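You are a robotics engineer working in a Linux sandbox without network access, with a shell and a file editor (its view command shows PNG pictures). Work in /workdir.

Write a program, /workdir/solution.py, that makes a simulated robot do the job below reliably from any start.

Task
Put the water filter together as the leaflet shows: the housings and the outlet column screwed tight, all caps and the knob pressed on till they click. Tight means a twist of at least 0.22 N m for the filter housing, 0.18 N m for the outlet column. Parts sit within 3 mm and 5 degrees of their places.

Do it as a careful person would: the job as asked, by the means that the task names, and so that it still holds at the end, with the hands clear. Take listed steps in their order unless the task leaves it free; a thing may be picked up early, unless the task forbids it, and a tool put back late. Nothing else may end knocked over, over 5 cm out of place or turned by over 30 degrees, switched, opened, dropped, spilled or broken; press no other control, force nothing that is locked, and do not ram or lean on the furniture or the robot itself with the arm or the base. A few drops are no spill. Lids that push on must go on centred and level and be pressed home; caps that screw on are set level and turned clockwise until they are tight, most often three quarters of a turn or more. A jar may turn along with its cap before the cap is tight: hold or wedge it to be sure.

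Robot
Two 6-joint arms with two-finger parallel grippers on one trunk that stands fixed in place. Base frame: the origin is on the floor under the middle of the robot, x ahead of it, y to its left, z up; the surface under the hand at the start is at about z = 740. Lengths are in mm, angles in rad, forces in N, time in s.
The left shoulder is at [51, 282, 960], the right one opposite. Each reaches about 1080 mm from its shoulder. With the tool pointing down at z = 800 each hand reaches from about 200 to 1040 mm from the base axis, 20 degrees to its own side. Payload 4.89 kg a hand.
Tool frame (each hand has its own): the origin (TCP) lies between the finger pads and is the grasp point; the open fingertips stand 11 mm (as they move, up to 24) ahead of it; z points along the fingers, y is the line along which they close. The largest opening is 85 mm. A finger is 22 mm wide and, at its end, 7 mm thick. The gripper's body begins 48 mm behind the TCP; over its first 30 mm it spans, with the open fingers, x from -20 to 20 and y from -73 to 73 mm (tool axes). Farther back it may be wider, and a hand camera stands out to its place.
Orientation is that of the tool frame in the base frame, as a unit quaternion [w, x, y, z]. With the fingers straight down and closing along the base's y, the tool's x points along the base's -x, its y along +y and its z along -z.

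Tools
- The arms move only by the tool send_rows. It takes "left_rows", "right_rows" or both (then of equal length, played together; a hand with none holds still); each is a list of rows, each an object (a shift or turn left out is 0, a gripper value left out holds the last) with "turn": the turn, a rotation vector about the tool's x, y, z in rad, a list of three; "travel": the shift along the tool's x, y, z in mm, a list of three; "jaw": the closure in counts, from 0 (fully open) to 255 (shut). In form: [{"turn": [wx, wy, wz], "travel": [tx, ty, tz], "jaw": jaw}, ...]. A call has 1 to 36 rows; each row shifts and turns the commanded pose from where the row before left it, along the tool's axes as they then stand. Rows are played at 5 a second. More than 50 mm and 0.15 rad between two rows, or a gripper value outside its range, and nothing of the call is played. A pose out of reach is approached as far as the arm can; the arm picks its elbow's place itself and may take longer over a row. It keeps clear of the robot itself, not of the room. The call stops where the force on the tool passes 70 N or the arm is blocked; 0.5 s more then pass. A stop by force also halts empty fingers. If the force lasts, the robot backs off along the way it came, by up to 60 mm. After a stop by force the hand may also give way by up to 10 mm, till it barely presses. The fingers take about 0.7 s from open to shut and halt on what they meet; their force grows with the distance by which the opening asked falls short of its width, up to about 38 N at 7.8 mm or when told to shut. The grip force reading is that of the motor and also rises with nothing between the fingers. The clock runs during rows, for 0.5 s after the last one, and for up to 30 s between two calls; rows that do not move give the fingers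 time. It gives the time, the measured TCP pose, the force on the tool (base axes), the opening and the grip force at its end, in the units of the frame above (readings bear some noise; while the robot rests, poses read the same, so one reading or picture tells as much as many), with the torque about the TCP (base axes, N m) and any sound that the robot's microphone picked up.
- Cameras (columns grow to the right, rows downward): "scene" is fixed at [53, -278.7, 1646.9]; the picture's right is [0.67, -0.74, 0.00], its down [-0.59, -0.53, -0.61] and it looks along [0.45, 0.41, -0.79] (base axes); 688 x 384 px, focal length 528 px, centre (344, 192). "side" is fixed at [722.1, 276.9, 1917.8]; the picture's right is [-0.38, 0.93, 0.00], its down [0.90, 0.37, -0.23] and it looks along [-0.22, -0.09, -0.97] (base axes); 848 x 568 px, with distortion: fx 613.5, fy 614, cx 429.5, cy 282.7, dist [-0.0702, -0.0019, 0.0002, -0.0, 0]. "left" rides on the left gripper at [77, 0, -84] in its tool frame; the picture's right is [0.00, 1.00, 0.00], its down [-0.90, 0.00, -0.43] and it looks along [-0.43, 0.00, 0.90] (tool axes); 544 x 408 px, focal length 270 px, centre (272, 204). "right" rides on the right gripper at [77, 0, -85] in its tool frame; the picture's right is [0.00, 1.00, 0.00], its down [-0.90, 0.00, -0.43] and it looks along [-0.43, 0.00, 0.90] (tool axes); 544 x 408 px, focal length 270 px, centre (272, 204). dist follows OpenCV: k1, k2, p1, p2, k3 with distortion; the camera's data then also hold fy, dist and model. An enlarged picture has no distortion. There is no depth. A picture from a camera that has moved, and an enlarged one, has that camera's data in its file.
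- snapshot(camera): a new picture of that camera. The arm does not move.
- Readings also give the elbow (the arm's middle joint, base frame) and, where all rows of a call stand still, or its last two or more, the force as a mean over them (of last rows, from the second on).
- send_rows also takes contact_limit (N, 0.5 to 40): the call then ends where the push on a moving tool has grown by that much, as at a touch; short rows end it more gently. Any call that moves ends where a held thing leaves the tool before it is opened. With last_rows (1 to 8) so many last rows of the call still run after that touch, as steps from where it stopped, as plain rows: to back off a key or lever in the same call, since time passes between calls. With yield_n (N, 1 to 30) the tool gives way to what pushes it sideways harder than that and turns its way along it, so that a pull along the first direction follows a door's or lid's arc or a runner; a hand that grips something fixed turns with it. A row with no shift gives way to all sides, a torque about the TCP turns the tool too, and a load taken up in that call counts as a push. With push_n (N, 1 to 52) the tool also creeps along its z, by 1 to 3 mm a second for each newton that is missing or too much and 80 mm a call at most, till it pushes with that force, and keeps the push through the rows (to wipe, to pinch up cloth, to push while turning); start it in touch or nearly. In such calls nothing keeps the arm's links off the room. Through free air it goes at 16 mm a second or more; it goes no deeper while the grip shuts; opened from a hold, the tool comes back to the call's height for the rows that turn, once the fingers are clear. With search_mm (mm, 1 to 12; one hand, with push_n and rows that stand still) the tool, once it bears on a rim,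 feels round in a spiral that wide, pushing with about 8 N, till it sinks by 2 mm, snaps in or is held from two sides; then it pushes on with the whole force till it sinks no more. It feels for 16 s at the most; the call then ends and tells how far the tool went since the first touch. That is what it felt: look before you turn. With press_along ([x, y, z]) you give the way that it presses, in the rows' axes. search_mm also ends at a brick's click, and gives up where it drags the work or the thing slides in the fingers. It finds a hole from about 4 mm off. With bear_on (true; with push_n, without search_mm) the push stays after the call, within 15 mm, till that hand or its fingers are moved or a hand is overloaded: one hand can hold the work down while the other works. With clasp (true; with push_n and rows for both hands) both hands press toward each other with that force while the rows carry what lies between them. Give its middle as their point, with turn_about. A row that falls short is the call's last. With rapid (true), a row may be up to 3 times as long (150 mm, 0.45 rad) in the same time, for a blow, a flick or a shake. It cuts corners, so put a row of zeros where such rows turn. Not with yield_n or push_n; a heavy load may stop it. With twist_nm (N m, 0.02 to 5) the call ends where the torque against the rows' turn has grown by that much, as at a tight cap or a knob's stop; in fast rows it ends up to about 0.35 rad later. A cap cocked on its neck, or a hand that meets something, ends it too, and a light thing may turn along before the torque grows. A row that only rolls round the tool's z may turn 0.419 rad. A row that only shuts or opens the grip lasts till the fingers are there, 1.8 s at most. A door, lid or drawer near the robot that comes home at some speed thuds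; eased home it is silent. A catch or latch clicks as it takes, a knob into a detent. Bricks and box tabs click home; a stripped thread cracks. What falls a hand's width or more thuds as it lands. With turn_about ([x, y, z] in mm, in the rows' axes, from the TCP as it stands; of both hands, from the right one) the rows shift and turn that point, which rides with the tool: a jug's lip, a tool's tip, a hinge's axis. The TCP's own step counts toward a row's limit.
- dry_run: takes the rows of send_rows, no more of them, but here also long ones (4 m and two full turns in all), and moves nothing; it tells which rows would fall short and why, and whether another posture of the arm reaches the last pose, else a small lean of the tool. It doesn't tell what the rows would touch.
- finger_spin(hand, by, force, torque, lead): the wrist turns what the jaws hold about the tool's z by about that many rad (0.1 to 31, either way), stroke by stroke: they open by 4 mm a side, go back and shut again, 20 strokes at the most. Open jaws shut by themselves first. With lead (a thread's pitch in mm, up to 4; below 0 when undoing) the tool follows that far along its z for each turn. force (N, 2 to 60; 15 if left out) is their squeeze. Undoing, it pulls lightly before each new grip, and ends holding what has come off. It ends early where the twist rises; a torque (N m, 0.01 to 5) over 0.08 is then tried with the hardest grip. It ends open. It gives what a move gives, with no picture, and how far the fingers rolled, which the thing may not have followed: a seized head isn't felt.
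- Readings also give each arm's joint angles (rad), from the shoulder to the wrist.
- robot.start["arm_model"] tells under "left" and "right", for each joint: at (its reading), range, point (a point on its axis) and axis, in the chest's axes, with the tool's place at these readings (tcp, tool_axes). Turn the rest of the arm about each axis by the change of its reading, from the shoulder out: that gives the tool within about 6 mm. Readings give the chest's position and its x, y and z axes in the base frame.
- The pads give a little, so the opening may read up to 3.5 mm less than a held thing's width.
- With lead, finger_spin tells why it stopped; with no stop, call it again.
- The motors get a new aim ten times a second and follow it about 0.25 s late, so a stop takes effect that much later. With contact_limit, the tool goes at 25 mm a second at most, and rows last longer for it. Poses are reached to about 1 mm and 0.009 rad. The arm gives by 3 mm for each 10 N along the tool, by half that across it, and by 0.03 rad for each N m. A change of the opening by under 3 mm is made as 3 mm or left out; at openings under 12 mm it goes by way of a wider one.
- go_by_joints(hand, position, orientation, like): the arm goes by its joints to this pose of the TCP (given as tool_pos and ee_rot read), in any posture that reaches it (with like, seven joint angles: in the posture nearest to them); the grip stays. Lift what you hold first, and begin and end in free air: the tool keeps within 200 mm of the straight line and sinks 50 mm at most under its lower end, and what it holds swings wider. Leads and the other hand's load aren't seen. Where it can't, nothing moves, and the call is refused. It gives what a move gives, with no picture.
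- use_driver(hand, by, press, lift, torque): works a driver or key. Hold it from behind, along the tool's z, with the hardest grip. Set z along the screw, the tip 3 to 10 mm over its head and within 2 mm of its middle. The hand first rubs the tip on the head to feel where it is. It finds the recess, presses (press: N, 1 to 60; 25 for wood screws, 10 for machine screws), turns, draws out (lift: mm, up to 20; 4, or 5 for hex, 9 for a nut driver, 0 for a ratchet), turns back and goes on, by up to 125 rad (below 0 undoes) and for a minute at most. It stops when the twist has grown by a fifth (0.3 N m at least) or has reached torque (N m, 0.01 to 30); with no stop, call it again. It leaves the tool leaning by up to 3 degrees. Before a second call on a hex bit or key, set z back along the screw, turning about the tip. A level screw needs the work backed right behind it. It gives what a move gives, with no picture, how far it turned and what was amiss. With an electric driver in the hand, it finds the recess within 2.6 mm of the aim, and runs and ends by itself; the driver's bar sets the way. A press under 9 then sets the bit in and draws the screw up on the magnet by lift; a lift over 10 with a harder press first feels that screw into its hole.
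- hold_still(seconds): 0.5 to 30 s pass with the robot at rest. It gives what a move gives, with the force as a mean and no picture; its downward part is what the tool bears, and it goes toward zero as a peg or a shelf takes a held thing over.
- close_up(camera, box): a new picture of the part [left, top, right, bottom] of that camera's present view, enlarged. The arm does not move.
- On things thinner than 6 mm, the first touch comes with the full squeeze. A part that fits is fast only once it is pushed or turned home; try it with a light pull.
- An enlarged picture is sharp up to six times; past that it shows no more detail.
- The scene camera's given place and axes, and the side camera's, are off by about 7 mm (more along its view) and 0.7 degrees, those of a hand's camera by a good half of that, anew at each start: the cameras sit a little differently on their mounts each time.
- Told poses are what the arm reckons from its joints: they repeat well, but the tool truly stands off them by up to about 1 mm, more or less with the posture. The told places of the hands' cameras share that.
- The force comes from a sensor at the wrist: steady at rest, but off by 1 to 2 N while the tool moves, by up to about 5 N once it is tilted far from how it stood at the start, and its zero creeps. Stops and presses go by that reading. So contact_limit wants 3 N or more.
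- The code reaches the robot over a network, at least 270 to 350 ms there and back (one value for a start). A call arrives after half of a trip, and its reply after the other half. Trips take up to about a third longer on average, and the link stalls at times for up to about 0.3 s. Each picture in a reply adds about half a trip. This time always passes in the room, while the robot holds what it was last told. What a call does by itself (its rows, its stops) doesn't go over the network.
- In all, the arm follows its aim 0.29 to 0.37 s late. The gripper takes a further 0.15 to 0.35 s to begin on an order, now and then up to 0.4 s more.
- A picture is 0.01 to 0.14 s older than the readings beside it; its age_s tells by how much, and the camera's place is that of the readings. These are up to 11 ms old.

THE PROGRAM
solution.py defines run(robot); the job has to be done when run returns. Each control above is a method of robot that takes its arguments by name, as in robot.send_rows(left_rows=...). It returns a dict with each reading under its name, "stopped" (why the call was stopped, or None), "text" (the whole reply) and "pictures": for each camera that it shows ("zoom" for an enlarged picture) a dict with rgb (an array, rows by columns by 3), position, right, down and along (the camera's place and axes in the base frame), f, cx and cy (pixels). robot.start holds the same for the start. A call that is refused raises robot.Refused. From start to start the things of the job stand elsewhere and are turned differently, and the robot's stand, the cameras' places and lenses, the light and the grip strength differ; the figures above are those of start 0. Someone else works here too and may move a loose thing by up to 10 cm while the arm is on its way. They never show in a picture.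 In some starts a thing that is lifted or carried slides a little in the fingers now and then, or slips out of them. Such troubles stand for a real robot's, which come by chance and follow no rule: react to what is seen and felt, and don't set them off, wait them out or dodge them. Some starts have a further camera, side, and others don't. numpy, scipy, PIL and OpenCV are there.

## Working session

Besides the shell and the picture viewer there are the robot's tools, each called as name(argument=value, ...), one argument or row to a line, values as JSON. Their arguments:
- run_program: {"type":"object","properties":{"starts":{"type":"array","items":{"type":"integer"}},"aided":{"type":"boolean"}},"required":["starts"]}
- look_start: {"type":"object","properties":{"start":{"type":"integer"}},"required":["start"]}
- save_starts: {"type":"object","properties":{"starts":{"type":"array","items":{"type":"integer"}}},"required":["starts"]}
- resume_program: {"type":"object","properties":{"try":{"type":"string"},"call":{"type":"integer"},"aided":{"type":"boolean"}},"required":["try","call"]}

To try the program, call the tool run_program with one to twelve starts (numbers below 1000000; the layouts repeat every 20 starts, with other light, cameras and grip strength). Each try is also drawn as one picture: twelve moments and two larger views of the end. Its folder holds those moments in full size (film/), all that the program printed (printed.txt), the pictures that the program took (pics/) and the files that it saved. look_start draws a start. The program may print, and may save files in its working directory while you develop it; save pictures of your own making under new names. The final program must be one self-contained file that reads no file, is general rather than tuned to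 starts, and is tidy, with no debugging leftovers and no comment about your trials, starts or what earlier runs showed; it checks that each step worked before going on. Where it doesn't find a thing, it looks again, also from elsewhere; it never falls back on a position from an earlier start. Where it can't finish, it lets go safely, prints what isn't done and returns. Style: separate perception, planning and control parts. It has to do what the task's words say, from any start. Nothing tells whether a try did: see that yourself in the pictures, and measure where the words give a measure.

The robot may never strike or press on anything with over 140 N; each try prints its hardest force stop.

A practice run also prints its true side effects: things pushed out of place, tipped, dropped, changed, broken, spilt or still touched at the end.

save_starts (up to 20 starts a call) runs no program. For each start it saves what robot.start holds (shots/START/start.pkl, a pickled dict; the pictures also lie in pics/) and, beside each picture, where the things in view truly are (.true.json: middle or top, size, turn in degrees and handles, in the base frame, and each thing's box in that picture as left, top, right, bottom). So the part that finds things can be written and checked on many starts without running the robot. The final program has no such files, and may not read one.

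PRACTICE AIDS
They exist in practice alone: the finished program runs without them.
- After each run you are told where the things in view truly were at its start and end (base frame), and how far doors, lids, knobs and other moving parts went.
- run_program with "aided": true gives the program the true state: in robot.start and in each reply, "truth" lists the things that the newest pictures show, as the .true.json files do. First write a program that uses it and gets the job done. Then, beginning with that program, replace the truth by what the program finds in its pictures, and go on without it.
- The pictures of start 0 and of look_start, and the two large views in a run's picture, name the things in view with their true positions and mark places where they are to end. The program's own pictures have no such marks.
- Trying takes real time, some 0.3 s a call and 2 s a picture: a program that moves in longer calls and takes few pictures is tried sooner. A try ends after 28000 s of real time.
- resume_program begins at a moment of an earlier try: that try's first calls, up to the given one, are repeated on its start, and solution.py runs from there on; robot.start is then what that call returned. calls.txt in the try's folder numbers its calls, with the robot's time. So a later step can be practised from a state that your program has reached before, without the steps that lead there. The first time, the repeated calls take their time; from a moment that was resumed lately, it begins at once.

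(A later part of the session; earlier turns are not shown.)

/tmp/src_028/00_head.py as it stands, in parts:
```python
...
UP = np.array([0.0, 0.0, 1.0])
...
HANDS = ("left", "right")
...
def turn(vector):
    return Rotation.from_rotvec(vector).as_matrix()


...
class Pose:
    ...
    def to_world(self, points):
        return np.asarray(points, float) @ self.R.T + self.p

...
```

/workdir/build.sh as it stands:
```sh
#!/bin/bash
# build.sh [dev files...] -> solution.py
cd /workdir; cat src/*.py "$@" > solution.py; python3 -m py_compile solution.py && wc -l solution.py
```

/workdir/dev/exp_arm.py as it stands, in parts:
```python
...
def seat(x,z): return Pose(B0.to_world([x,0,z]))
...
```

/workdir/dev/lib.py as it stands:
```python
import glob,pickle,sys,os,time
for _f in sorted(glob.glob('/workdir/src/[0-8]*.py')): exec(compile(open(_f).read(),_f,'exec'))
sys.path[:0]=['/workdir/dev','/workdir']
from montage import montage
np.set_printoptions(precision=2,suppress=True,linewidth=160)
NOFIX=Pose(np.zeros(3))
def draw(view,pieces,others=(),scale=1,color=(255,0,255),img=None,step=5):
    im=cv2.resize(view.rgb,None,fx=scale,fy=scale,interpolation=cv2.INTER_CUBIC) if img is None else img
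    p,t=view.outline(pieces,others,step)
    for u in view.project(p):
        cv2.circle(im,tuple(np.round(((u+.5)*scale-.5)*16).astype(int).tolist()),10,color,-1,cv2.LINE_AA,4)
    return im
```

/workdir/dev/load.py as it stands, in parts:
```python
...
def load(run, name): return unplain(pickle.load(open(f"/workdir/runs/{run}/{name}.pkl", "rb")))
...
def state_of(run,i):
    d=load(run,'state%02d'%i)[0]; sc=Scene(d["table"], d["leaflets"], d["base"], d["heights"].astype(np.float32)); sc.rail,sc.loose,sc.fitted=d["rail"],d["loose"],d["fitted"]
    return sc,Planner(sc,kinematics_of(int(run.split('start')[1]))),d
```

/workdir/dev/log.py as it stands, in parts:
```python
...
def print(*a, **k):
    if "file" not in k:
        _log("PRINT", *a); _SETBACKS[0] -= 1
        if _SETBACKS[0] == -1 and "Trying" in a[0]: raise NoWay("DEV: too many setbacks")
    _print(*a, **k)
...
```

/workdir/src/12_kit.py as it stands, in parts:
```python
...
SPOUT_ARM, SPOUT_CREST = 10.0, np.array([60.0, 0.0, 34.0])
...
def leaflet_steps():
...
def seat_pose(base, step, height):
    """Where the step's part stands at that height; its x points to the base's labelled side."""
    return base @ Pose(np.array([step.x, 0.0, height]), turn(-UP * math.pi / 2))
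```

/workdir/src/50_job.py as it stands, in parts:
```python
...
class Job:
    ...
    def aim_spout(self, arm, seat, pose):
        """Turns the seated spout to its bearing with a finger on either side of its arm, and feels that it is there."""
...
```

```bash
cd /workdir && cat src/40_control.py src/90_run.py dev/resume.py dev/log.py
```

```text
# ======================================================================================
# Control: one arm
# ======================================================================================

MOST_ROWS = 36
STILL = {"travel": [0.0, 0.0, 0.0]}


class Setback(Exception):
    """Something went otherwise than planned; the step can be tried again."""


class Slip(Setback):
    """The held part has left the fingers."""


class Arm:
    """Moves one hand. aim is the pose last commanded, pose the one measured.

    load is (kind, hold), the hold being the part's pose in the tool's frame; grasp is the hold as it was taken.
    """

    def __init__(self, robot, hand):
        self.robot, self.hand = robot, hand
        self.correction, self.load, self.grasp, self.heard = Pose(np.zeros(3)), None, None, ""
        self.note(robot.start)
        self.aim, self.asked_opening = self.pose, self.opening

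    def note(self, reply):
        w, x, y, z = reply[f"{self.hand}_ee_rot"]
        self.pose = Pose(np.array(reply[f"{self.hand}_tool_pos"], float), Rotation.from_quat([x, y, z, w]).as_matrix())
        self.opening, self.grip = reply[f"{self.hand}_opening"], reply[f"{self.hand}_grasp_force"]
        self.stopped = reply["stopped"]
        self.heard += str(reply.get("heard") or "")

    def jaw(self, opening):
        self.asked_opening = opening
        return round(255 * (1 - min(opening, FULL_OPENING) / FULL_OPENING))

    def play(self, rows, **options):
        for first in range(0, len(rows), MOST_ROWS):
            self.note(self.robot.send_rows(**{f"{self.hand}_rows": rows[first:first + MOST_ROWS]}, **options))
            if self.load and "left the tool" in (self.stopped or ""):
                kind, self.load, self.aim = self.load[0], None, self.pose
                raise Slip(f"the {kind.name} has slipped out")
            if self.stopped:
                break

    def follow(self, legs, opening=None, **options):
        """Goes along lists of poses, pausing between them; tells whether it got to the end."""
        rows = []
        for leg in legs:
            if np.linalg.norm(leg[-1].p - self.aim.p) < 0.02 and np.allclose(leg[-1].R, self.aim.R, atol=2e-4):
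                continue
            rows += [STILL] * bool(rows)
            for pose in leg:
                change, self.aim = self.aim.inverse() @ pose, pose
                rows.append({"travel": change.p.tolist(), "turn": turn_of(change.R).tolist()})
        if opening is not None and opening != self.asked_opening:
            rows = [dict((rows or [STILL])[0], jaw=self.jaw(opening))] + rows[1:]
        if not rows:
            return True
        self.play(rows, **options)
        error = self.aim.inverse() @ self.pose
        apart, twisted = np.linalg.norm(error.p), np.linalg.norm(turn_of(error.R))
        if self.stopped or apart > 2.5 or twisted > 0.03:
            self.aim = self.pose
        return not self.stopped and apart < 22 and twisted < 0.1

    def move(self, goal, pace=30.0):
        if not self.follow([sweep(self.aim, goal, step=pace)]):
            raise Setback(f"the {self.hand} arm was held up: {self.stopped or 'it fell short'}")

    def rise(self, by, pace=20.0):
        self.move(self.aim.shifted(UP * by), pace)

    def lower(self, by, limit=7.0, pace=3.0):
        """Goes down gently until something is touched; tells whether that happened."""
        return not self.follow([sweep(self.aim, self.aim.shifted(-UP * by), step=pace)], contact_limit=limit)

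    def settle(self, goal, within, point=np.zeros(3), within_height=1.5):
        """Corrects the aim until a point of the tool's frame stands over where it does at the goal."""
        for _ in range(5):
            error, twist = goal.to_world(point) - self.pose.to_world(point), turn_of(goal.R @ self.pose.R.T)
            if math.hypot(*error[:2]) < within and abs(error[2]) < within_height and np.linalg.norm(twist) < 0.015:
                break
            gain = 0.7 if np.linalg.norm(error) < 1.5 else 1.0
            rotation = turn(0.8 * twist * (np.linalg.norm(twist) >= 0.012)) @ self.aim.R
            self.move(Pose(self.aim.to_world(point) + gain * error - rotation @ point, rotation))

    def push(self, force, seconds, **options):
        """Pushes straight down with that force."""
        self.play([STILL] * round(5 * seconds), push_n=force, press_along=(-self.aim.R[2]).tolist(), **options)
        self.aim = self.pose

    def set_opening(self, opening):
        self.play([{"jaw": self.jaw(opening)}])

    def spin(self, by, lead, torque):
        """Screws in what the fingers are round; tells whether the twist rose to the torque."""
        self.note(self.robot.finger_spin(hand=self.hand, by=by, force=25, torque=torque, lead=lead))
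        self.aim, self.asked_opening = self.pose, self.opening
        return "twist" in (self.stopped or "")

    def look(self, point=None, size=None):
        """A view from the hand's camera: the whole of it, or enlarged to size mm round a point."""
        if point is None:
            picture = self.robot.snapshot(camera=self.hand)["pictures"][self.hand]
        else:
            q = (self.pose @ CAMERA @ self.correction).to_local(point)
            half = PICTURE_SIZE / 2 * np.clip(LENS_F * size / q[2] / PICTURE_SIZE[1], 0.17, 1.0)
            middle = np.clip(PICTURE_SIZE / 2 + LENS_F * q[:2] / q[2], half, PICTURE_SIZE - half)
            box = np.r_[middle - half, middle + half].tolist()
            picture = self.robot.close_up(camera=self.hand, box=box)["pictures"]["zoom"]
        in_view = placed(hand_model(self.opening + 1)[:7], self.pose)
        if point is None and self.load:
            in_view += self.carried.pieces
        return View(picture, self.hand, self.correction, in_view)

    @property
    def carried(self):
        kind, hold = self.load
        return Part(kind, self.pose @ hold)


def run(robot):
    job, steps = Job(robot), leaflet_steps()
    try:
        job.survey()
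        while steps:
            job.do(steps[0])
            steps.pop(0)
        print("The filter is put together.")
    except (Setback, NoWay, robot.Refused) as trouble:
        print(f"Stopped: {trouble}. Not fitted: {', '.join(step.kind.name for step in steps)}.")
    job.withdraw()
"""dev/resume.py RUN STEP -> builds solution.py that goes on from that step; prints the call number"""
import sys, pickle, base64, zlib, subprocess
raw = open(f"/workdir/runs/{sys.argv[1]}/state{int(sys.argv[2]):02d}.pkl", "rb").read()
open("/workdir/dev/state.py", "w").write("_STATE = %r\n" % base64.b64encode(zlib.compress(raw)).decode())
subprocess.run(["/workdir/build.sh", "dev/log.py", "dev/state.py"] + sys.argv[3:])
print("call", dict(pickle.loads(raw)[0][1])["call"])


# ---------------- development logging (not part of the final program) ----------------
import pickle, time, traceback
np.set_printoptions(precision=2, suppress=True, linewidth=200)
_LOG = open("log.txt", "w"); _N = [0]; _JOB = [None]; _CLOCK = [0.0]; _CALLS = [0]; _T0 = time.time()
def _log(*a):
    print("c%d t%.0f" % (_CALLS[0], _CLOCK[0]), *a, file=_LOG); _LOG.flush()
def _shot(name, view, pieces, others=()):
    im = view.rgb.copy()
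    for u in view.project(view.outline(pieces, others, 8)[0]):
        cv2.circle(im, tuple(np.round(u * 16).astype(int).tolist()), 14, (255, 0, 255), -1, cv2.LINE_AA, 4)
    _N[0] += 1; cv2.imwrite("v%03d_%s.jpg" % (_N[0], name.replace(" ", "_")), im[..., ::-1]); return "v%03d" % _N[0]
def plain(x):
        if isinstance(x, View): return ("View", dict(rgb=x.rgb, position=x.told.p, right=x.told.R[:, 0], down=x.told.R[:, 1], along=x.told.R[:, 2], f=x.f, cx=x.centre[0] + .5, cy=x.centre[1] + .5), x.hand, plain(x.told.inverse() @ x.pose), plain(x.hand_pieces))
        if isinstance(x, Kind): return ("Kind", x.name)
        if isinstance(x, (Pose, Round, Block, Part)): return (type(x).__name__, {k: plain(v) for k, v in x.__dict__.items()})
        if isinstance(x, list): return [plain(y) for y in x]
        if isinstance(x, dict): return ("dict", [(plain(k), plain(v)) for k, v in x.items()])
        return x
def unplain(x):
    if isinstance(x, list): return [unplain(y) for y in x]
    if isinstance(x, tuple) and x and isinstance(x[0], str):
        if x[0] == "Kind": return next(k for k in KINDS if k.name == x[1])
        if x[0] == "dict": return {unplain(k): unplain(v) for k, v in x[1]}
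        if x[0] in ("Pose", "Round", "Block", "Part"): return globals()[x[0]](**{k: unplain(v) for k, v in x[1].items()})
    return x
def _keep(name, *data):
    pickle.dump([plain(d) for d in data], open(name + ".pkl", "wb"))
_ALL = open("all.txt", "w"); _STATE = None
class _Robot:
    def __init__(s, r): s.r = r; s.start = r.start; s.Refused = r.Refused
    def __getattr__(s, name):
        def call(**kw):
            _CALLS[0] += 1; rep = getattr(s.r, name)(**kw); _CLOCK[0] = rep.get("clock", _CLOCK[0])
            ex = {k: str(v)[:160] for k, v in rep.items() if not k.startswith(("left_", "right_", "chest", "stopped in")) and "joints allow" not in k and k not in ("text", "pictures", "clock", "truth", "arm_model", "stops so far") and v is not None}
            if "changed by as much" in ex.get("stopped", ""): ex["stopped"] = "touch"
            h = kw.get("hand") or kw.get("camera") or ("left" if "left_rows" in kw else "right")
            if name not in ("snapshot", "close_up"):
                print("c%d t%.1f real %.0f" % (_CALLS[0], _CLOCK[0], time.time() - _T0), name, h, len(kw.get(h + "_rows", [])), {k: v for k, v in kw.items() if "rows" not in k and k != "press_along"}, "aim", _JOB[0].arms[h].aim.p, "at", rep.get(h + "_tool_pos"), "F", rep.get(h + "_ft_force"), "T", rep.get(h + "_wrist_torque"), "open", rep.get(h + "_opening"), rep.get(h + "_grasp_force"), ex, file=_ALL); _ALL.flush()
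            if name not in ("snapshot", "close_up") and (ex or "push_n" in kw):
                _log("     ", name, {k: v for k, v in kw.items() if "rows" not in k and k != "press_along"}, ex, rep.get(h + "_tool_pos"), "F", rep.get(h + "_ft_force"), "open", rep.get(h + "_opening"))
            return rep
        return call
def _wrap(owner, name, after):
    get = (lambda: owner[name]) if isinstance(owner, dict) else (lambda: getattr(owner, name))
    f = get()
    def g(*a, **k):
        r = f(*a, **k); after(r, *a, **k); return r
    owner.__setitem__(name, g) if isinstance(owner, dict) else setattr(owner, name, g)
_ang = lambda T: "%.0f/%.0f" % (math.degrees(wrap(yaw_of(T.R[:, 1]) - math.pi / 2)), math.degrees(math.asin(T.R[2, 0])))
def _a_part(r, part, views, reach, others, freely=False):
    if reach == 10.0:
        n = _shot("part_" + part.kind.name, views[0], placed(part.kind.model, r.pose), others); _keep(n, part, views, reach, list(others))
        _log("   sight", n, r.pose.p, "d", r.pose.p - part.pose.p, "dyaw %.1f" % math.degrees(turn_of(r.pose.R @ part.pose.R.T)[2]), "sup %.2f scale %.3f" % (r.support, r.scale))
def _a_held(r, view, tool, kind, hold):
    n = _shot("held_" + kind.name, view, placed(kind.model, tool @ r.pose)); _keep(n, view, tool, kind, hold)
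    _log("   held ", n, "d", r.pose.p - hold.p, "turn", np.degrees(turn_of(r.pose.R @ hold.R.T)), "sup %.2f scale %.3f" % (r.support, r.scale))
def _a_guide(r, view, base, stack, guide, others):
    n = _shot("guide", view, placed(stack, r[0].pose), others); _keep(n, view, base, stack, guide, others)
    _log("   guide", n, "d", r[0].pose.p - base.p, "alone", r[1].p - r[0].pose.p, "sup %.2f scale %.3f" % (r[0].support, r[0].scale))
def _a_seated(r, view, kind, seat, others):
    n = _shot("seated_" + kind.name, view, placed(kind.model, r.pose), others); _keep(n, view, kind, seat, list(others))
    _log("   seated", n, "d", r.pose.p - seat.p, "turn", np.degrees(turn_of(r.pose.R @ seat.R.T)), "sup %.2f scale %.3f" % (r.support, r.scale))
_wrap(globals(), "fit_seated", _a_seated); _wrap(globals(), "shows_socket", lambda r, view, part: r and _log("   SOCKET"))
_wrap(globals(), "fit_part", _a_part); _wrap(globals(), "fit_held", _a_held); _wrap(globals(), "fit_guide", _a_guide)
_wrap(globals(), "calibrate", lambda r, st, b: _log("calibrated", [len(v) for v in st], r[0].p, np.degrees(turn_of(r[0].R)), r[1].p, "%.2f" % math.degrees(yaw_of(r[1].R[:, 0]))))
_wrap(Planner, "next_move", lambda T, s, step, *a: _log("NUDGE", T.part.kind.name, T.hand, T.start.p.round(), _ang(T.start), T.way, T.overlap) if isinstance(T, Nudge) else _log(T.part.kind.name, step.x, T.hand, "STAGE" if T.staged else "", T.pick.p.round(), _ang(T.pick), T.opening, "->", T.place.p.round(), _ang(T.place), "cost %.1f" % T.cost, "real %.0f" % (time.time() - _T0)))
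_wrap(Job, "insert", lambda r, s, arm, step, place: _log("   insert", r, "foot %.1f" % s.foot(arm), "rest", step.rest))
_wrap(Job, "press", lambda r, s, arm, step, force, side=0: _log("   press %.1f" % r, force, arm.heard))
_wrap(Job, "take", lambda r, s, arm, T: _log("   take", r, s.arms[T.hand].opening, s.arms[T.hand].grip))
_wrap(Job, "find_base", lambda r, s: _log("   find_base", s.scene.base.p, "%.2f" % math.degrees(yaw_of(s.scene.base.R[:, 0]))))
_wrap(Job, "overview", lambda r, s: _keep("overview", r))
_brief = lambda p: "%s/%d:%.2f" % (p.middle.round().astype(int).tolist(), math.degrees(p.pose.lean), p.score)
_wrap(Survey, "find", lambda r, s, kind, expected, known: isinstance(s, Search) or _log("   find", kind.name, *map(_brief, r[:kind.count + 1])))
_wrap(Search, "guesses", lambda r, s, expected: (_log("   guesses", s.kind.name, *map(_brief, r[:4])), _keep("search%d" % _CALLS[0], s.views, s.kind, s.known, _JOB[0].scene.lookalikes(s.kind), s.floors, expected.astype(np.float16))))
def _a_best(r, s, guess):
    n = [_shot("insp_" + s.kind.name, v, r.pieces, s.known) for v in s.views][0]; _keep("insp%d" % _CALLS[0], s.views, s.kind, s.known, _JOB[0].scene.lookalikes(s.kind), s.floors, guess.mark, [guess.pose])
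    _log("   inspect", n, len(s.views), _brief(r), "rest", _brief(at_rest(r)))
_wrap(Search, "made_out", _a_best)
def _a_socket(r, view, part): _keep("socket%d_%d" % (_CALLS[0], r), view, part)
_wrap(globals(), "shows_socket", _a_socket)
def _a_survey(r, s):
    sc = s.scene; _keep("scene", sc.table, sc.leaflets, sc.base, sc.relief.heights, sc.loose, {h: (a.correction.p, a.correction.R) for h, a in s.arms.items()}, s.tone)
_wrap(Job, "survey", _a_survey)
_wrap(Job, "__init__", lambda r, s, robot: _JOB.__setitem__(0, s))
_do, _survey = Job.do, Job.survey
def _do_logged(s, step):
    sc, index = s.scene, [(q.kind, q.x) for q in leaflet_steps()].index((step.kind, step.x))
    if _STATE and index < len(sc.fitted): return
    _keep("state%02d" % index, dict(call=_CALLS[0], table=sc.table, leaflets=sc.leaflets, base=sc.base, heights=sc.relief.heights.astype(np.uint8), rail=sc.rail, loose=sc.loose, fitted=sc.fitted,
        corr={h: a.correction for h, a in s.arms.items()}, tone=s.tone, busy=s.busy, last=s.last_seen))
    _log("==== STEP", index, step.kind.name, "real %.0f" % (time.time() - _T0), "cpu %.0f" % time.process_time(), "rss %d" % (__import__("resource").getrusage(0).ru_maxrss // 1024))
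    _do(s, step)
def _survey_or_state(s):
    if not _STATE: return _survey(s)
    import base64, zlib
    d = unplain(pickle.loads(zlib.decompress(base64.b64decode(_STATE)))[0]); _CALLS[0] = d["call"]
    s.scene = Scene(d["table"], d["leaflets"], d["base"], d["heights"].astype(np.float32)); s.scene.rail, s.scene.loose, s.scene.fitted = d["rail"], d["loose"], d["fitted"]
    s.planner, s.tone, s.busy, s.last_seen = Planner(s.scene, s.kinematics), d["tone"], d["busy"], d["last"]
    for h, a in s.arms.items(): a.correction = d["corr"][h]
Job.do, Job.survey = _do_logged, _survey_or_state
_print = print; _SETBACKS = [10]
def print(*a, **k):
    if "file" not in k:
        _log("PRINT", *a); _SETBACKS[0] -= 1
        if _SETBACKS[0] == -1 and "Trying" in a[0]: raise NoWay("DEV: too many setbacks")
    _print(*a, **k)
_run = run
def run(robot):
    try: _run(_Robot(robot))
    except Exception: _log(traceback.format_exc()); raise
    _print("calls", _CALLS[0], "clock", _CLOCK[0], "real %.0f" % (time.time() - _T0))
```

```bash
cd /workdir && cut -c1-200 /tmp/p1a.txt; cut -c1-200 /tmp/p1b.txt
```

```text
start 0
   lllllllllllllLlLlLlll(   3/ -0)rr
   t=19
start 1
   lllllllllllllLlLlLLlll(   9/ -0)ll
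   t=33
start 2
   outlet column right STAGE [ 753. -168.  856.]   15/ -0 46.5 -> [715. -95. 857.]   15/  0 cost 0.4 z 905 t 1.9 0.1 
   rrrrlllllllllLlLLlLllRl(  -3/  0)ll
   t=25
start 3
   lllllllllllllLLlLLlLllr(  13/ -0)rr
   t=20
start 4
   llllllllllrrrLlLLlLlll(   6/ -0)ll
   t=28
start 5
   lllllllllllrrLlLlLLlll(   1/  0)lr
   t=28
start 6
   lllllllllllllLlLLlLlll(   6/  0)ll
   t=20
start 7
   seal left  [311. 395. 780.]  -30/ 11 20.4 -> [469. 190. 797.]  -15/ 11 cost 4.3 z 844 t 1.1 0.1 
   lllllllllllllLlLlLLlll(  14/  0)ll
   t=31
start 8
   lllllllllllllLlLlLlll(   4/ -0)rr
   t=25
start 9
   lllllllllllllLlLlLlll(   7/ -0)ll
   t=21
start 10
   llllllllllllrLlLlLLlll(  -3/ -0)ll
   t=25
start 11
   outlet column left STAGE [ 651. -163.  857.]  -60/  0 46.5 -> [540. 185. 857.]  -15/  0 cost 0.0 z 980 t 11.3 0.5 
   housing left STAGE [261. 531. 774.]   42/ 20 77.0 -> [296. 365. 774.]   90/ 19 cost 2.5 z 822 t 13.6 4.3 
   LrrrllllllllrrLlLLlLLlll(   6/ -0)ll
   t=70
start 12
   spout right STAGE [ 442. -181.  765.]   36/ 46 52.0 -> [ 412. -124.  765.]   29/ 46 cost 3.1 z 813 t 5.3 0.5 
   lllllllllllllLlLlLlllR(  -1/  0)ll
   t=27
start 13
   lllllllllllllLlLLlLlll(  16/ -0)ll
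   t=20
start 14
   llllllllllllrLlLlLLlll(   6/  0)ll
   t=28
start 15
   lllllllllllllLlLlLLlll(   7/  0)ll
   t=19
start 16
   lllllllllllllLlLlLlll(  -5/  0)ll
   t=18
start 17
   lllllllllllllLLlLLlLlll(   9/ -0)ll
   t=22
start 18
   resin cartridge left STAGE [648. 593. 799.]   60/-37 60.0 -> [605. 359. 798.]   15/-37 cost 2.0 z 847 t 5.9 1.8 
   spout right STAGE [ 642. -196.  766.]  -30/  0 52.0 -> [ 580. -238.  766.]  -29/  0 cost 2.2 z 814 t 2.4 0.1 
   lllllllllLllllLLlLLlLLllrR(   8/  0)lr
   t=42
start 19
   lllllllllllllLlLlLlll(  11/  0)ll
   t=25
```

```bash
cd /workdir && python3 dev/resume.py 028_start24 18 && python3 -c "import ast;ast.parse(open('solution.py').read())"
```

```text
2670 solution.py
call 478
```

```bash
cd /workdir && cat dev/load.py && cat src/12_kit.py && cat src/26_measure.py src/28_scene.py
```

```text
exec(open('/workdir/dev/lib.py').read())
def unplain(x):
    if isinstance(x, list): return [unplain(y) for y in x]
    if isinstance(x, tuple) and x and isinstance(x[0], str):
        if x[0] == "Kind": return next(k for k in KINDS if k.name == x[1])
        if x[0] == "dict": return {unplain(k): unplain(v) for k, v in x[1]}
        if x[0] == "View": return View(x[1], x[2], unplain(x[3]), unplain(x[4]))
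        if x[0] in ("Pose", "Round", "Block", "Part"): return globals()[x[0]](**{k: unplain(v) for k, v in x[1].items()})
    return x
def load(run, name): return unplain(pickle.load(open(f"/workdir/runs/{run}/{name}.pkl", "rb")))
def kinematics_of(st):
    s=pickle.load(open(f'/workdir/shots/{st%20}/start.pkl','rb')); chest=Pose(np.array(s['chest position'],float),np.array(s['chest axes'],float).T)
    return {h:Kinematics(s['arm_model'][h],chest) for h in HANDS}
def state_of(run,i):
    d=load(run,'state%02d'%i)[0]; sc=Scene(d["table"], d["leaflets"], d["base"], d["heights"].astype(np.float32)); sc.rail,sc.loose,sc.fitted=d["rail"],d["loose"],d["fitted"]
    return sc,Planner(sc,kinematics_of(int(run.split('start')[1]))),d


def chamfered(radius, foot, top, chamfer, bore=0.0, rims=(), at=(0.0, 0.0, 0.0)):
    outline = ((radius, foot), (radius, top - chamfer), (radius - chamfer, top))
    return Round(outline, bore, outline + tuple(rims), Pose(np.array(at, float)))


def ring(radius, bore, height):
    outline = ((radius, 0.0), (radius, height))
    return Round(outline, bore, outline + ((bore, 0.0), (bore, height)))


SPOUT_ARM, SPOUT_CREST = 10.0, np.array([60.0, 0.0, 34.0])


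def spout_model():
    path = [(16, 0, 10), (22, 0, 11.5), (57.5, 0, 33.5), (67, 0, 34.5), (81, 0, 30), (87, 0, 19), (88, 0, 12)]
    arm = [rod(a, b, SPOUT_ARM / 2, sides=math.dist(a, b) > 12) for a, b in zip(path, path[1:])]
    return [ring(16.0, 7.5, 20.0)] + arm + [rod((88, 0, 12), (88, 0, 0), 6.0, sides=False)]


@dataclass(frozen=True)
class Patch:
    """A stretch of a part that shows in one colour."""
    colour: str
    radius: float
    low: float
    high: float
    bore: float = 0.0

    @property
    def stands_out(self):
        return self.colour != "mirror"

    @property
    def hue(self):
        return "blue" if self.colour in ("bluish", "clear") else self.colour

    @property
    def core(self):
        """Points well inside it."""
        radius, length = (self.radius + self.bore) / 2, self.high - self.low
        heights = np.linspace(self.low + 2.5, self.high - 2.5, 1 + int(length / 14))
        return np.concatenate([circle(radius, height, 4 + int(radius / 2)) for height in heights])


@dataclass(eq=False)
class Kind:
    """A kind of part, upright with its foot at the origin.

    width is what the fingers close on, aside how far from the axis they do so, and tips how far over
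    the foot they end. A soft part is held with a slight squash. rest is the height of the foot in the
    kit, holder the reach and height of what it stands in there. socket is the radius of a cap's hole.
    """
    name: str
    count: int
    model: list
    patches: tuple
    width: float
    tips: float
    aside: float = 0.0
    squash: float = 0.0
    rest: float = 0.0
    holder: tuple = ()
    socket: float = 0.0

    @property
    def radius(self):
        return self.model[0].radius

    @property
    def height(self):
        return max(piece.span[1] for piece in self.model if not piece.at.p.any())

    @property
    def mark(self):
        """The middle of its first patch."""
        return UP * (self.patches[0].low + self.patches[0].high) / 2

    @property
    def is_ring(self):
        return self.height < self.radius / 2


def cap(name, count, colour, radius, height, chamfer, socket):
    return Kind(name, count, [chamfered(radius, 0.0, height, chamfer)], (Patch(colour, radius, 0.0, height),),
                2 * radius, 4.0, socket=socket)


def cartridge(name, colour):
    body = chamfered(20.0, 0.0, 72.0, 1.0, 6.6, ((8.0, 72.0), (6.6, 70.6)))
    return Kind(name, 1, [body], (Patch(colour, 20.0, 0.0, 72.0),), 40.0, 46.0)


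INLET_CAP = cap("inlet cap", 1, "green", 10.0, 18.0, 2.0, 5.5)
RETAINER = cap("retainer cap", 3, "blue", 14.5, 16.5, 1.5, 6.5)
KNOB = cap("knob", 1, "black", 15.0, 20.0, 3.0, 7.5)
CARTRIDGES = (cartridge("sediment cartridge", "white"), cartridge("carbon cartridge", "black"),
              cartridge("resin cartridge", "yellow"))
SEAL = Kind("seal", 3, [ring(28.6, 24.2, 5.0)], (Patch("black", 28.6, 0.0, 5.0, 24.2),),
            6.4, 1.1, aside=26.2, rest=16.0, holder=(68.0, 8.0))
WASHER = Kind("outlet washer", 1, [ring(14.0, 6.4, 5.0)], (Patch("red", 14.0, 0.0, 5.0, 6.4),),
              28.0, -1.0, squash=2.3, rest=16.0, holder=(68.0, 8.0))
RISER = Kind("riser pipe", 3, [chamfered(6.0, 0.0, 100.0, 1.0, 3.9, ((3.9, 100.0), (6.0, 90.0), (6.0, 97.0)))],
             (Patch("bluish", 6.0, 90.0, 97.0), Patch("white", 6.0, 25.0, 89.0)),
             12.0, 74.0, rest=8.0, holder=(40.0, 32.0))
HOUSING = Kind("housing", 3, [ring(28.4, 24.7, 18.0), Round(((27.5, 18.0), (27.5, 111.0), (24.5, 114.0)),
                                                            rims=((26.8, 113.0),), clear=True)],
               (Patch("blue", 28.6, 0.0, 18.0), Patch("clear", 27.5, 20.0, 111.0)), 57.0, 88.0)
COLUMN = Kind("outlet column", 1, [chamfered(13.0, 0.0, 115.0, 0.6), chamfered(6.9, 115.0, 146.0, 1.0)],
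              (Patch("yellow", 6.9, 115.0, 146.0), Patch("mirror", 13.0, 0.0, 105.0)), 26.5, 93.0)
SPOUT = Kind("spout", 1, spout_model(), (Patch("chrome", 16.0, 0.0, 20.0, 7.5),), 32.0, 3.0)
KINDS = (HOUSING, *CARTRIDGES, SEAL, WASHER, COLUMN, RISER, RETAINER, INLET_CAP, KNOB, SPOUT)

# The base's own frame: the origin is on the table under its middle, x runs from IN to OUT.
DECK, BOSS_TOP = 32.0, 49.0
INLET_X, BOSS_X, OUTLET_X = -160.0, (-100.0, -14.0, 72.0), 146.0
SLAB = block((-180, 180), (-50, 50), (0, DECK))
BOSSES = [chamfered(23.9, DECK, BOSS_TOP, 1.2, 6.15, ((7.35, BOSS_TOP), (6.15, 47.8)), (x, 0, 0)) for x in BOSS_X]
STUDS = [chamfered(4.9, DECK, 44.0, 1.0, at=(INLET_X, 0, 0)), chamfered(5.8, DECK, 49.0, 1.1, at=(OUTLET_X, 0, 0))]
BASE_MODEL = BOSSES + STUDS


@dataclass(eq=False)
class Part:
    """A part at its last known pose; score tells how much it looked like its kind."""
    kind: Kind
    pose: Pose
    score: float = 1.0

    @property
    def pieces(self):
        return placed(self.kind.model, self.pose)

    @property
    def middle(self):
        return self.pose.to_world(UP * self.kind.height / 2)

    @property
    def mark(self):
        return self.pose.to_world(self.kind.mark)

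    @property
    def upended(self):
        return replace(self, pose=self.pose @ Pose(UP * self.kind.height, DOWN))

    @property
    def level(self):
        """The height of its lowest point over the table."""
        lean = self.pose.lean
        return (self.middle[2] - TABLE_Z - abs(math.cos(lean)) * self.kind.height / 2
                - math.sin(lean) * self.kind.radius)


def upright(point, height=0.0, yaw=0.0):
    return Pose(at_height(point, TABLE_Z + height), turn(UP * yaw))


def resting(kind, point, lean, yaw=0.0, level=0.0):
    """The pose of a part with its middle over the point and its top leaning toward yaw."""
    rotation = turn(UP * yaw) @ turn((0.0, lean, 0.0))
    rise = abs(math.cos(lean)) * kind.height / 2 + abs(math.sin(lean)) * kind.radius
    return Pose(at_height(point, TABLE_Z + level + rise) - rotation[:, 2] * kind.height / 2, rotation)


@dataclass(eq=False)
class Step:
    """One step of the leaflet: which part goes where along the base, and how it is fixed.

    The heights are those of the part's foot over the table: where it meets the guide that takes it,
    how far it sinks while it is held and lightly pushed, and where it ends. lead and torque belong
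    to threads.
    """
    kind: Kind
    x: float
    guide: Round
    entry: float
    rest: float
    seat: float
    fixing: str
    lead: float = 0.0
    torque: float = 0.0

    @property
    def is_pierced(self):
        """Whether the guide stands out of the seated part's top."""
        return self.entry > self.seat + self.kind.height


def leaflet_steps():
    inlet, outlet = STUDS
    risers = [chamfered(6.0, 122.0, 134.0, 1.0, 3.9, ((3.9, 134.0), (6.0, 131.0)), (x, 0, 0)) for x in BOSS_X]
    pin = chamfered(6.9, 172.5, 183.0, 1.0, at=(OUTLET_X, 0, 0))
    steps = [Step(INLET_CAP, INLET_X, inlet, 44.0, 36.0, DECK, "snap")]
    steps += [Step(SEAL, x, boss, BOSS_TOP, 47.5, DECK, "drop") for x, boss in zip(BOSS_X, BOSSES)]
    steps += [Step(RISER, x, boss, BOSS_TOP, 34.0, 34.0, "slide") for x, boss in zip(BOSS_X, BOSSES)]
    steps += [Step(kind, x, riser, 134.0, BOSS_TOP, BOSS_TOP, "slide") for kind, x, riser in zip(CARTRIDGES, BOSS_X, risers)]
    steps += [Step(RETAINER, x, riser, 134.0, 126.0, 121.4, "snap") for x, riser in zip(BOSS_X, risers)]
    steps += [Step(HOUSING, x, boss, BOSS_TOP, 43.4, 37.0, "screw", 2.3, 0.36) for x, boss in zip(BOSS_X, BOSSES)]
    return steps + [Step(WASHER, OUTLET_X, outlet, 49.0, 43.0, DECK, "drop"),
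                    Step(COLUMN, OUTLET_X, outlet, 49.0, 45.0, 37.0, "screw", 1.45, 0.30),
                    Step(SPOUT, OUTLET_X, pin, 183.0, 152.0, 152.0, "slide"),
                    Step(KNOB, OUTLET_X, pin, 183.0, 176.0, 172.3, "snap")]


def seat_pose(base, step, height):
    """Where the step's part stands at that height; its x points to the base's labelled side."""
    return base @ Pose(np.array([step.x, 0.0, height]), turn(-UP * math.pi / 2))


# --------------------------------------------------------------------------------------
# Perception: close measurements
# --------------------------------------------------------------------------------------

def calibrate(stations, base):
    """A hand camera's true pose on its mount, relative to the told one, from views of the bosses.

    stations are lists of views taken with the TCP at one place; base is roughly known.
    """
    sightings = []
    for station, views in enumerate(stations):
        for view, boss in itertools.product(views, BOSSES):
            if view.contains(view.project(base.to_world(boss.at.p + UP * BOSS_TOP)), 20):
                fit = fit_solid([view], [boss], [base], (10, 10, 5, 0, 0, 0), 12, size_sigma=0)
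                points, tangents = view.outline(placed([boss], fit.pose))
                if fit.support > 0.45:
                    sightings.append((view, station, fit.pose.to_local(points), view.match_edges(points, tangents, 1.5)))

    def unpack(x):
        return Pose(x[:3], turn(x[3:6])), Pose(base.p + [x[6], x[7], 0], turn(UP * x[8]) @ base.R), x[9:].reshape(-1, 3)

    def residuals(x):
        correction, pose, offsets = unpack(x)
        terms = [x[:3] / 5, x[3:6] / 0.008, x[6:9] / (20, 20, 0.1), x[9:] / 0.25]
        for view, station, points, (edges, normals, weight) in sightings:
            error = dot(view.project(pose.to_world(points) + offsets[station], view.told @ correction) - edges, normals)
            terms.append(error / np.sqrt(1 + np.abs(error)) * np.sqrt(weight * 30 / len(error)) / 0.4)
        return np.concatenate(terms)

    return unpack(least_squares(residuals, np.zeros(9 + 3 * len(stations))).x)[:2]


def likelier(expected, other, lead):
    """The expected fit, unless the other has more support by that lead."""
    return other if other.support > expected.support + lead else expected


def fit_held(view, tool, kind, hold):
    """Where a held part lies in the tool's frame; it is taken to have stayed unless it has clearly slid."""
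    model = placed(kind.model, hold)
    if kind.squash:
        model = [replace(piece, squash=1 - kind.squash / kind.width) for piece in model]
    droop = 0.08 if kind.aside else 0.006
    twist = 0.1 if kind is SPOUT else 0.04 if kind.aside else 0.0
    size_sigma = 0.03 if kind.squash else 0.005
    stayed = fit_solid([view], model, [tool], (0.4, 0.4, 0.5, droop, 0.015, twist), 3.0, (), tool.R, size_sigma)
    guesses = [tool @ Pose(np.zeros(3), turn((0.0, tilt, 0.0))) for tilt in (0.0, -0.1, 0.1, -0.22, 0.22, -0.36, 0.36)]
    slid = fit_solid([view], model, guesses, (2.5, 0.6, 5.0, droop, 0.1, twist), 10.0, (), tool.R, size_sigma)
    fit = likelier(stayed, slid, 0.0 if np.linalg.norm(stayed.pose.p - tool.p) > 2.0 else 0.06)
    return replace(fit, pose=tool.inverse() @ fit.pose @ hold)


def fit_seated(view, kind, seat, others):
    """Where a part lies that has been let go on its guide; a ring may hang cocked."""
    twist, lean = 0.15 * (kind is SPOUT), 0.1 if kind.is_ring else 0.01
    home = fit_solid([view], kind.model, [seat], (0.5, 0.5, 0.7, 0.01, 0.01, twist), 2.0, others)
    guesses = [seat.shifted(UP * rise) for rise in (4.0, 8.0, 12.0, 16.0)]
    if kind.is_ring:
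        guesses += [Pose(seat.p + UP * rise, turn(tilt * heading(yaw)))
                    for rise, tilt in ((8.0, 0.3), (13.0, 0.15)) for yaw in np.arange(8) * math.pi / 4]
    return likelier(home, fit_solid([view], kind.model, guesses, (1, 1, 4, lean, lean, twist), 2.0, others), 0.06)


def shows_socket(view, part):
    """Whether a cap that is taken for upright has its hole on top."""
    radius, top = part.kind.socket, part.kind.height
    rim = Round(((radius, top - 0.1), (radius, top)), rims=((radius, top),), sides=False)
    return fit_solid([view], [rim], [part.pose], (0.5, 0.5, 0.3, 0, 0, 0), 1.0, size_sigma=0.02).support > 0.3


def fit_guide(view, base, stack, guide, others):
    """The base's pose as the stack at one place shows it, and as the guide on top alone does."""
    whole = fit_solid([view], stack, [base], (6, 6, 0.4, 0, 0, 0), 12.0, others)
    if any(guide is piece for piece in BASE_MODEL):
        return whole, whole.pose
    wider = placed([piece for piece in stack if piece.radius > guide.radius + 1], whole.pose)
    alone = fit_solid([view], [guide], [whole.pose], (1, 1, 0.3, 0, 0, 0), 1.2, others + wider)
    return whole, alone.pose if alone.support > LEAST_SUPPORT else whole.pose


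class Scene:
    """What is known of the workplace. The poses of the fitted parts are in the base's frame."""
    ROBOT_STAND = [block((-200, 165), (-510, 510), (0, 799))] + [
        rod((60, side * 420, 799), (60, side * 420, 1030), 76.0) for side in (-1, 1)]

    def __init__(self, table, leaflets, base, heights):
        self.table, self.base = table, base
        depth, length, _ = table.half
        walls = [block((depth, depth + 200), (-2000, 2000), (0, 1500)),
                 block((-2000, 2000), (length, length + 200), (0, 1500))]
        self.leaflets, self.left_wall = leaflets, table.at.p[1] + length
        self.walls = placed(walls, table.at)
        self.relief, self.rail = Relief(heights), []
        self.loose, self.fitted = [], []

    def add_kit(self, parts, heights):
        """Takes in the parts found; what covers the table round those in holders is the low holder."""
        self.loose = list(parts)
        for part in parts:
            if part.kind.holder:
                reach, height = part.kind.holder
                near = np.linalg.norm((GRID - part.pose.p)[..., :2], axis=2) < reach
                heights = np.where(near, np.minimum(heights, height), heights)
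        self.relief = Relief(heights)
        rings = np.array([part.pose.p for part in parts if part.kind.is_ring])
        if len(rings) > 2:
            middle = rings.mean(0)
            frame = upright(middle, 0.0, yaw_of(np.linalg.svd(rings - middle)[2][0]))
            along = frame.to_local(rings)[:, 0]
            self.rail = placed([block((along.min() - 35, along.max() + 35), (-7, 7), (0, SEAL.rest))], frame)

    def loose_of(self, kind):
        return [part for part in self.loose if part.kind is kind]

    def lacks(self, kind):
        """Whether a part of this kind is neither fitted nor known to lie anywhere."""
        return sum(part.kind is kind for part in self.loose + self.fitted) < kind.count

    def lies_seated(self, step):
        """The loose ring that has dropped to this step's seat by itself, or None."""
        seat = seat_pose(self.base, step, step.seat)
        return next((part for part in self.loose_of(step.kind) if step.fixing == "drop" and part.pose.lean < 0.07
                     and np.linalg.norm(part.pose.p - seat.p) < 2.5), None)

    def is_on_table(self, point):
        return (np.abs(self.table.at.to_local(point))[:2] < self.table.half[:2]).all()

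    def assembly(self, x=None):
        """The pieces on the base in its own frame; with x, those at that place only."""
        pieces = BASE_MODEL + [piece for part in self.fitted for piece in part.pieces]
        return [piece for piece in pieces if x is None or flat_distance(piece.at.p, (x, 0)) < 1]

    def obstacles(self, without=None):
        """The solids that the hand keeps clear of on all sides."""
        parts = [part for part in self.loose if part is not without]
        parts += [replace(part, pose=self.base @ part.pose) for part in self.fitted]
        return self.walls + self.leaflets + placed(STUDS, self.base) + [piece for part in parts for piece in part.pieces]

    def things(self, without=None):
        return self.obstacles(without) + placed(BOSSES, self.base)

    def floors(self):
        return [self.table] + self.rail + placed([SLAB], self.base)

    def ground(self):
        """The solids that fingertips may come close to from above."""
        return self.floors() + [self.relief] + placed(BOSSES, self.base)

    def lookalikes(self, kind):
        """The known things that show in the colours of such a part; the leaflets' print begins over their foot."""
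        hues = {patch.hue for patch in kind.patches}
        parts = self.loose + [replace(part, pose=self.base @ part.pose) for part in self.fitted]
        parts = [part for part in parts if kind is SPOUT or any(patch.hue in hues for patch in part.kind.patches)]
        fixed = BASE_MODEL if kind is SPOUT else STUDS if "yellow" in hues else []
        prints = [replace(sheet, at=sheet.at @ Pose(UP * 15)) for sheet in self.leaflets]
        return prints + placed(fixed, self.base) + [piece for part in parts for piece in part.pieces]

    @contextlib.contextmanager
    def supposing(self, gone, instead):
        """For a while, the scene without some of its loose parts and with others instead."""
        loose, self.loose = self.loose, [part for part in self.loose if part not in gone] + instead
        try:
            yield
        finally:
            self.loose = loose
```

```bash
cd /workdir && cat > /tmp/mock.py <<'EOF'
exec(open('/workdir/dev/load.py').read())
sc,P,d=state_of('028_start24',19)
class R:
    Refused=RuntimeError
    def __init__(s):
        s.start=pickle.load(open('/workdir/shots/4/start.pkl','rb')); s.o=85
        s.P={h:Pose(np.array(s.start[h+'_tool_pos'],float),Rotation.from_quat(np.roll(s.start[h+'_ee_rot'],-1)).as_matrix()) for h in HANDS}
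    def send_rows(s,**k):
        h='left' if 'left_rows' in k else 'right'
        for r in k[h+'_rows']:
            s.P[h]=s.P[h]@Pose(np.array(r.get('travel',[0,0,0.])),turn(np.array(r.get('turn',[0,0,0.]))))
            if 'jaw' in r: s.o=max(85*(1-r['jaw']/255),9.5)
        print(h,len(k[h+'_rows']),s.P[h].p.round(1),round(s.o,1),{a:b for a,b in k.items() if 'rows' not in a})
        return {h+'_tool_pos':s.P[h].p.tolist(),h+'_ee_rot':np.roll(Rotation.from_matrix(s.P[h].R).as_quat(),1).tolist(),h+'_opening':s.o,h+'_grasp_force':0,'stopped':None}
J=Job(R()); J.scene,J.planner=sc,P; sc.fitted.pop()
step=leaflet_steps()[18]; seat=seat_pose(sc.base,step,step.seat); print(seat.p,seat.to_world(SPOUT_CREST))
J.busy='left'
print(J.aim_spout(J.arms['left'],seat,seat@Pose(np.zeros(3),turn(UP*0.3))))
EOF
python3 /tmp/mock.py; ./build.sh dev/log.py; rm -rf /tmp/src_029; cp -r src /tmp/src_029
```

```text
[495.27  50.5  892.  ] [435.27  49.96 926.  ]
left 7 [438.1  32.3 990.2] 46.0 {}
left 10 [438.1  32.3 942.2] 46.0 {'contact_limit': 5.0}
left 1 [438.1  32.3 942.2] 13.0 {}
left 4 [435.3  50.  942.2] 13.0 {}
left 1 [435.3  50.  942.2] 9.5 {}
left 1 [435.3  50.  942.2] 46.0 {}
left 3 [435.3  50.  990.2] 46.0 {}
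True
2669 solution.py
```

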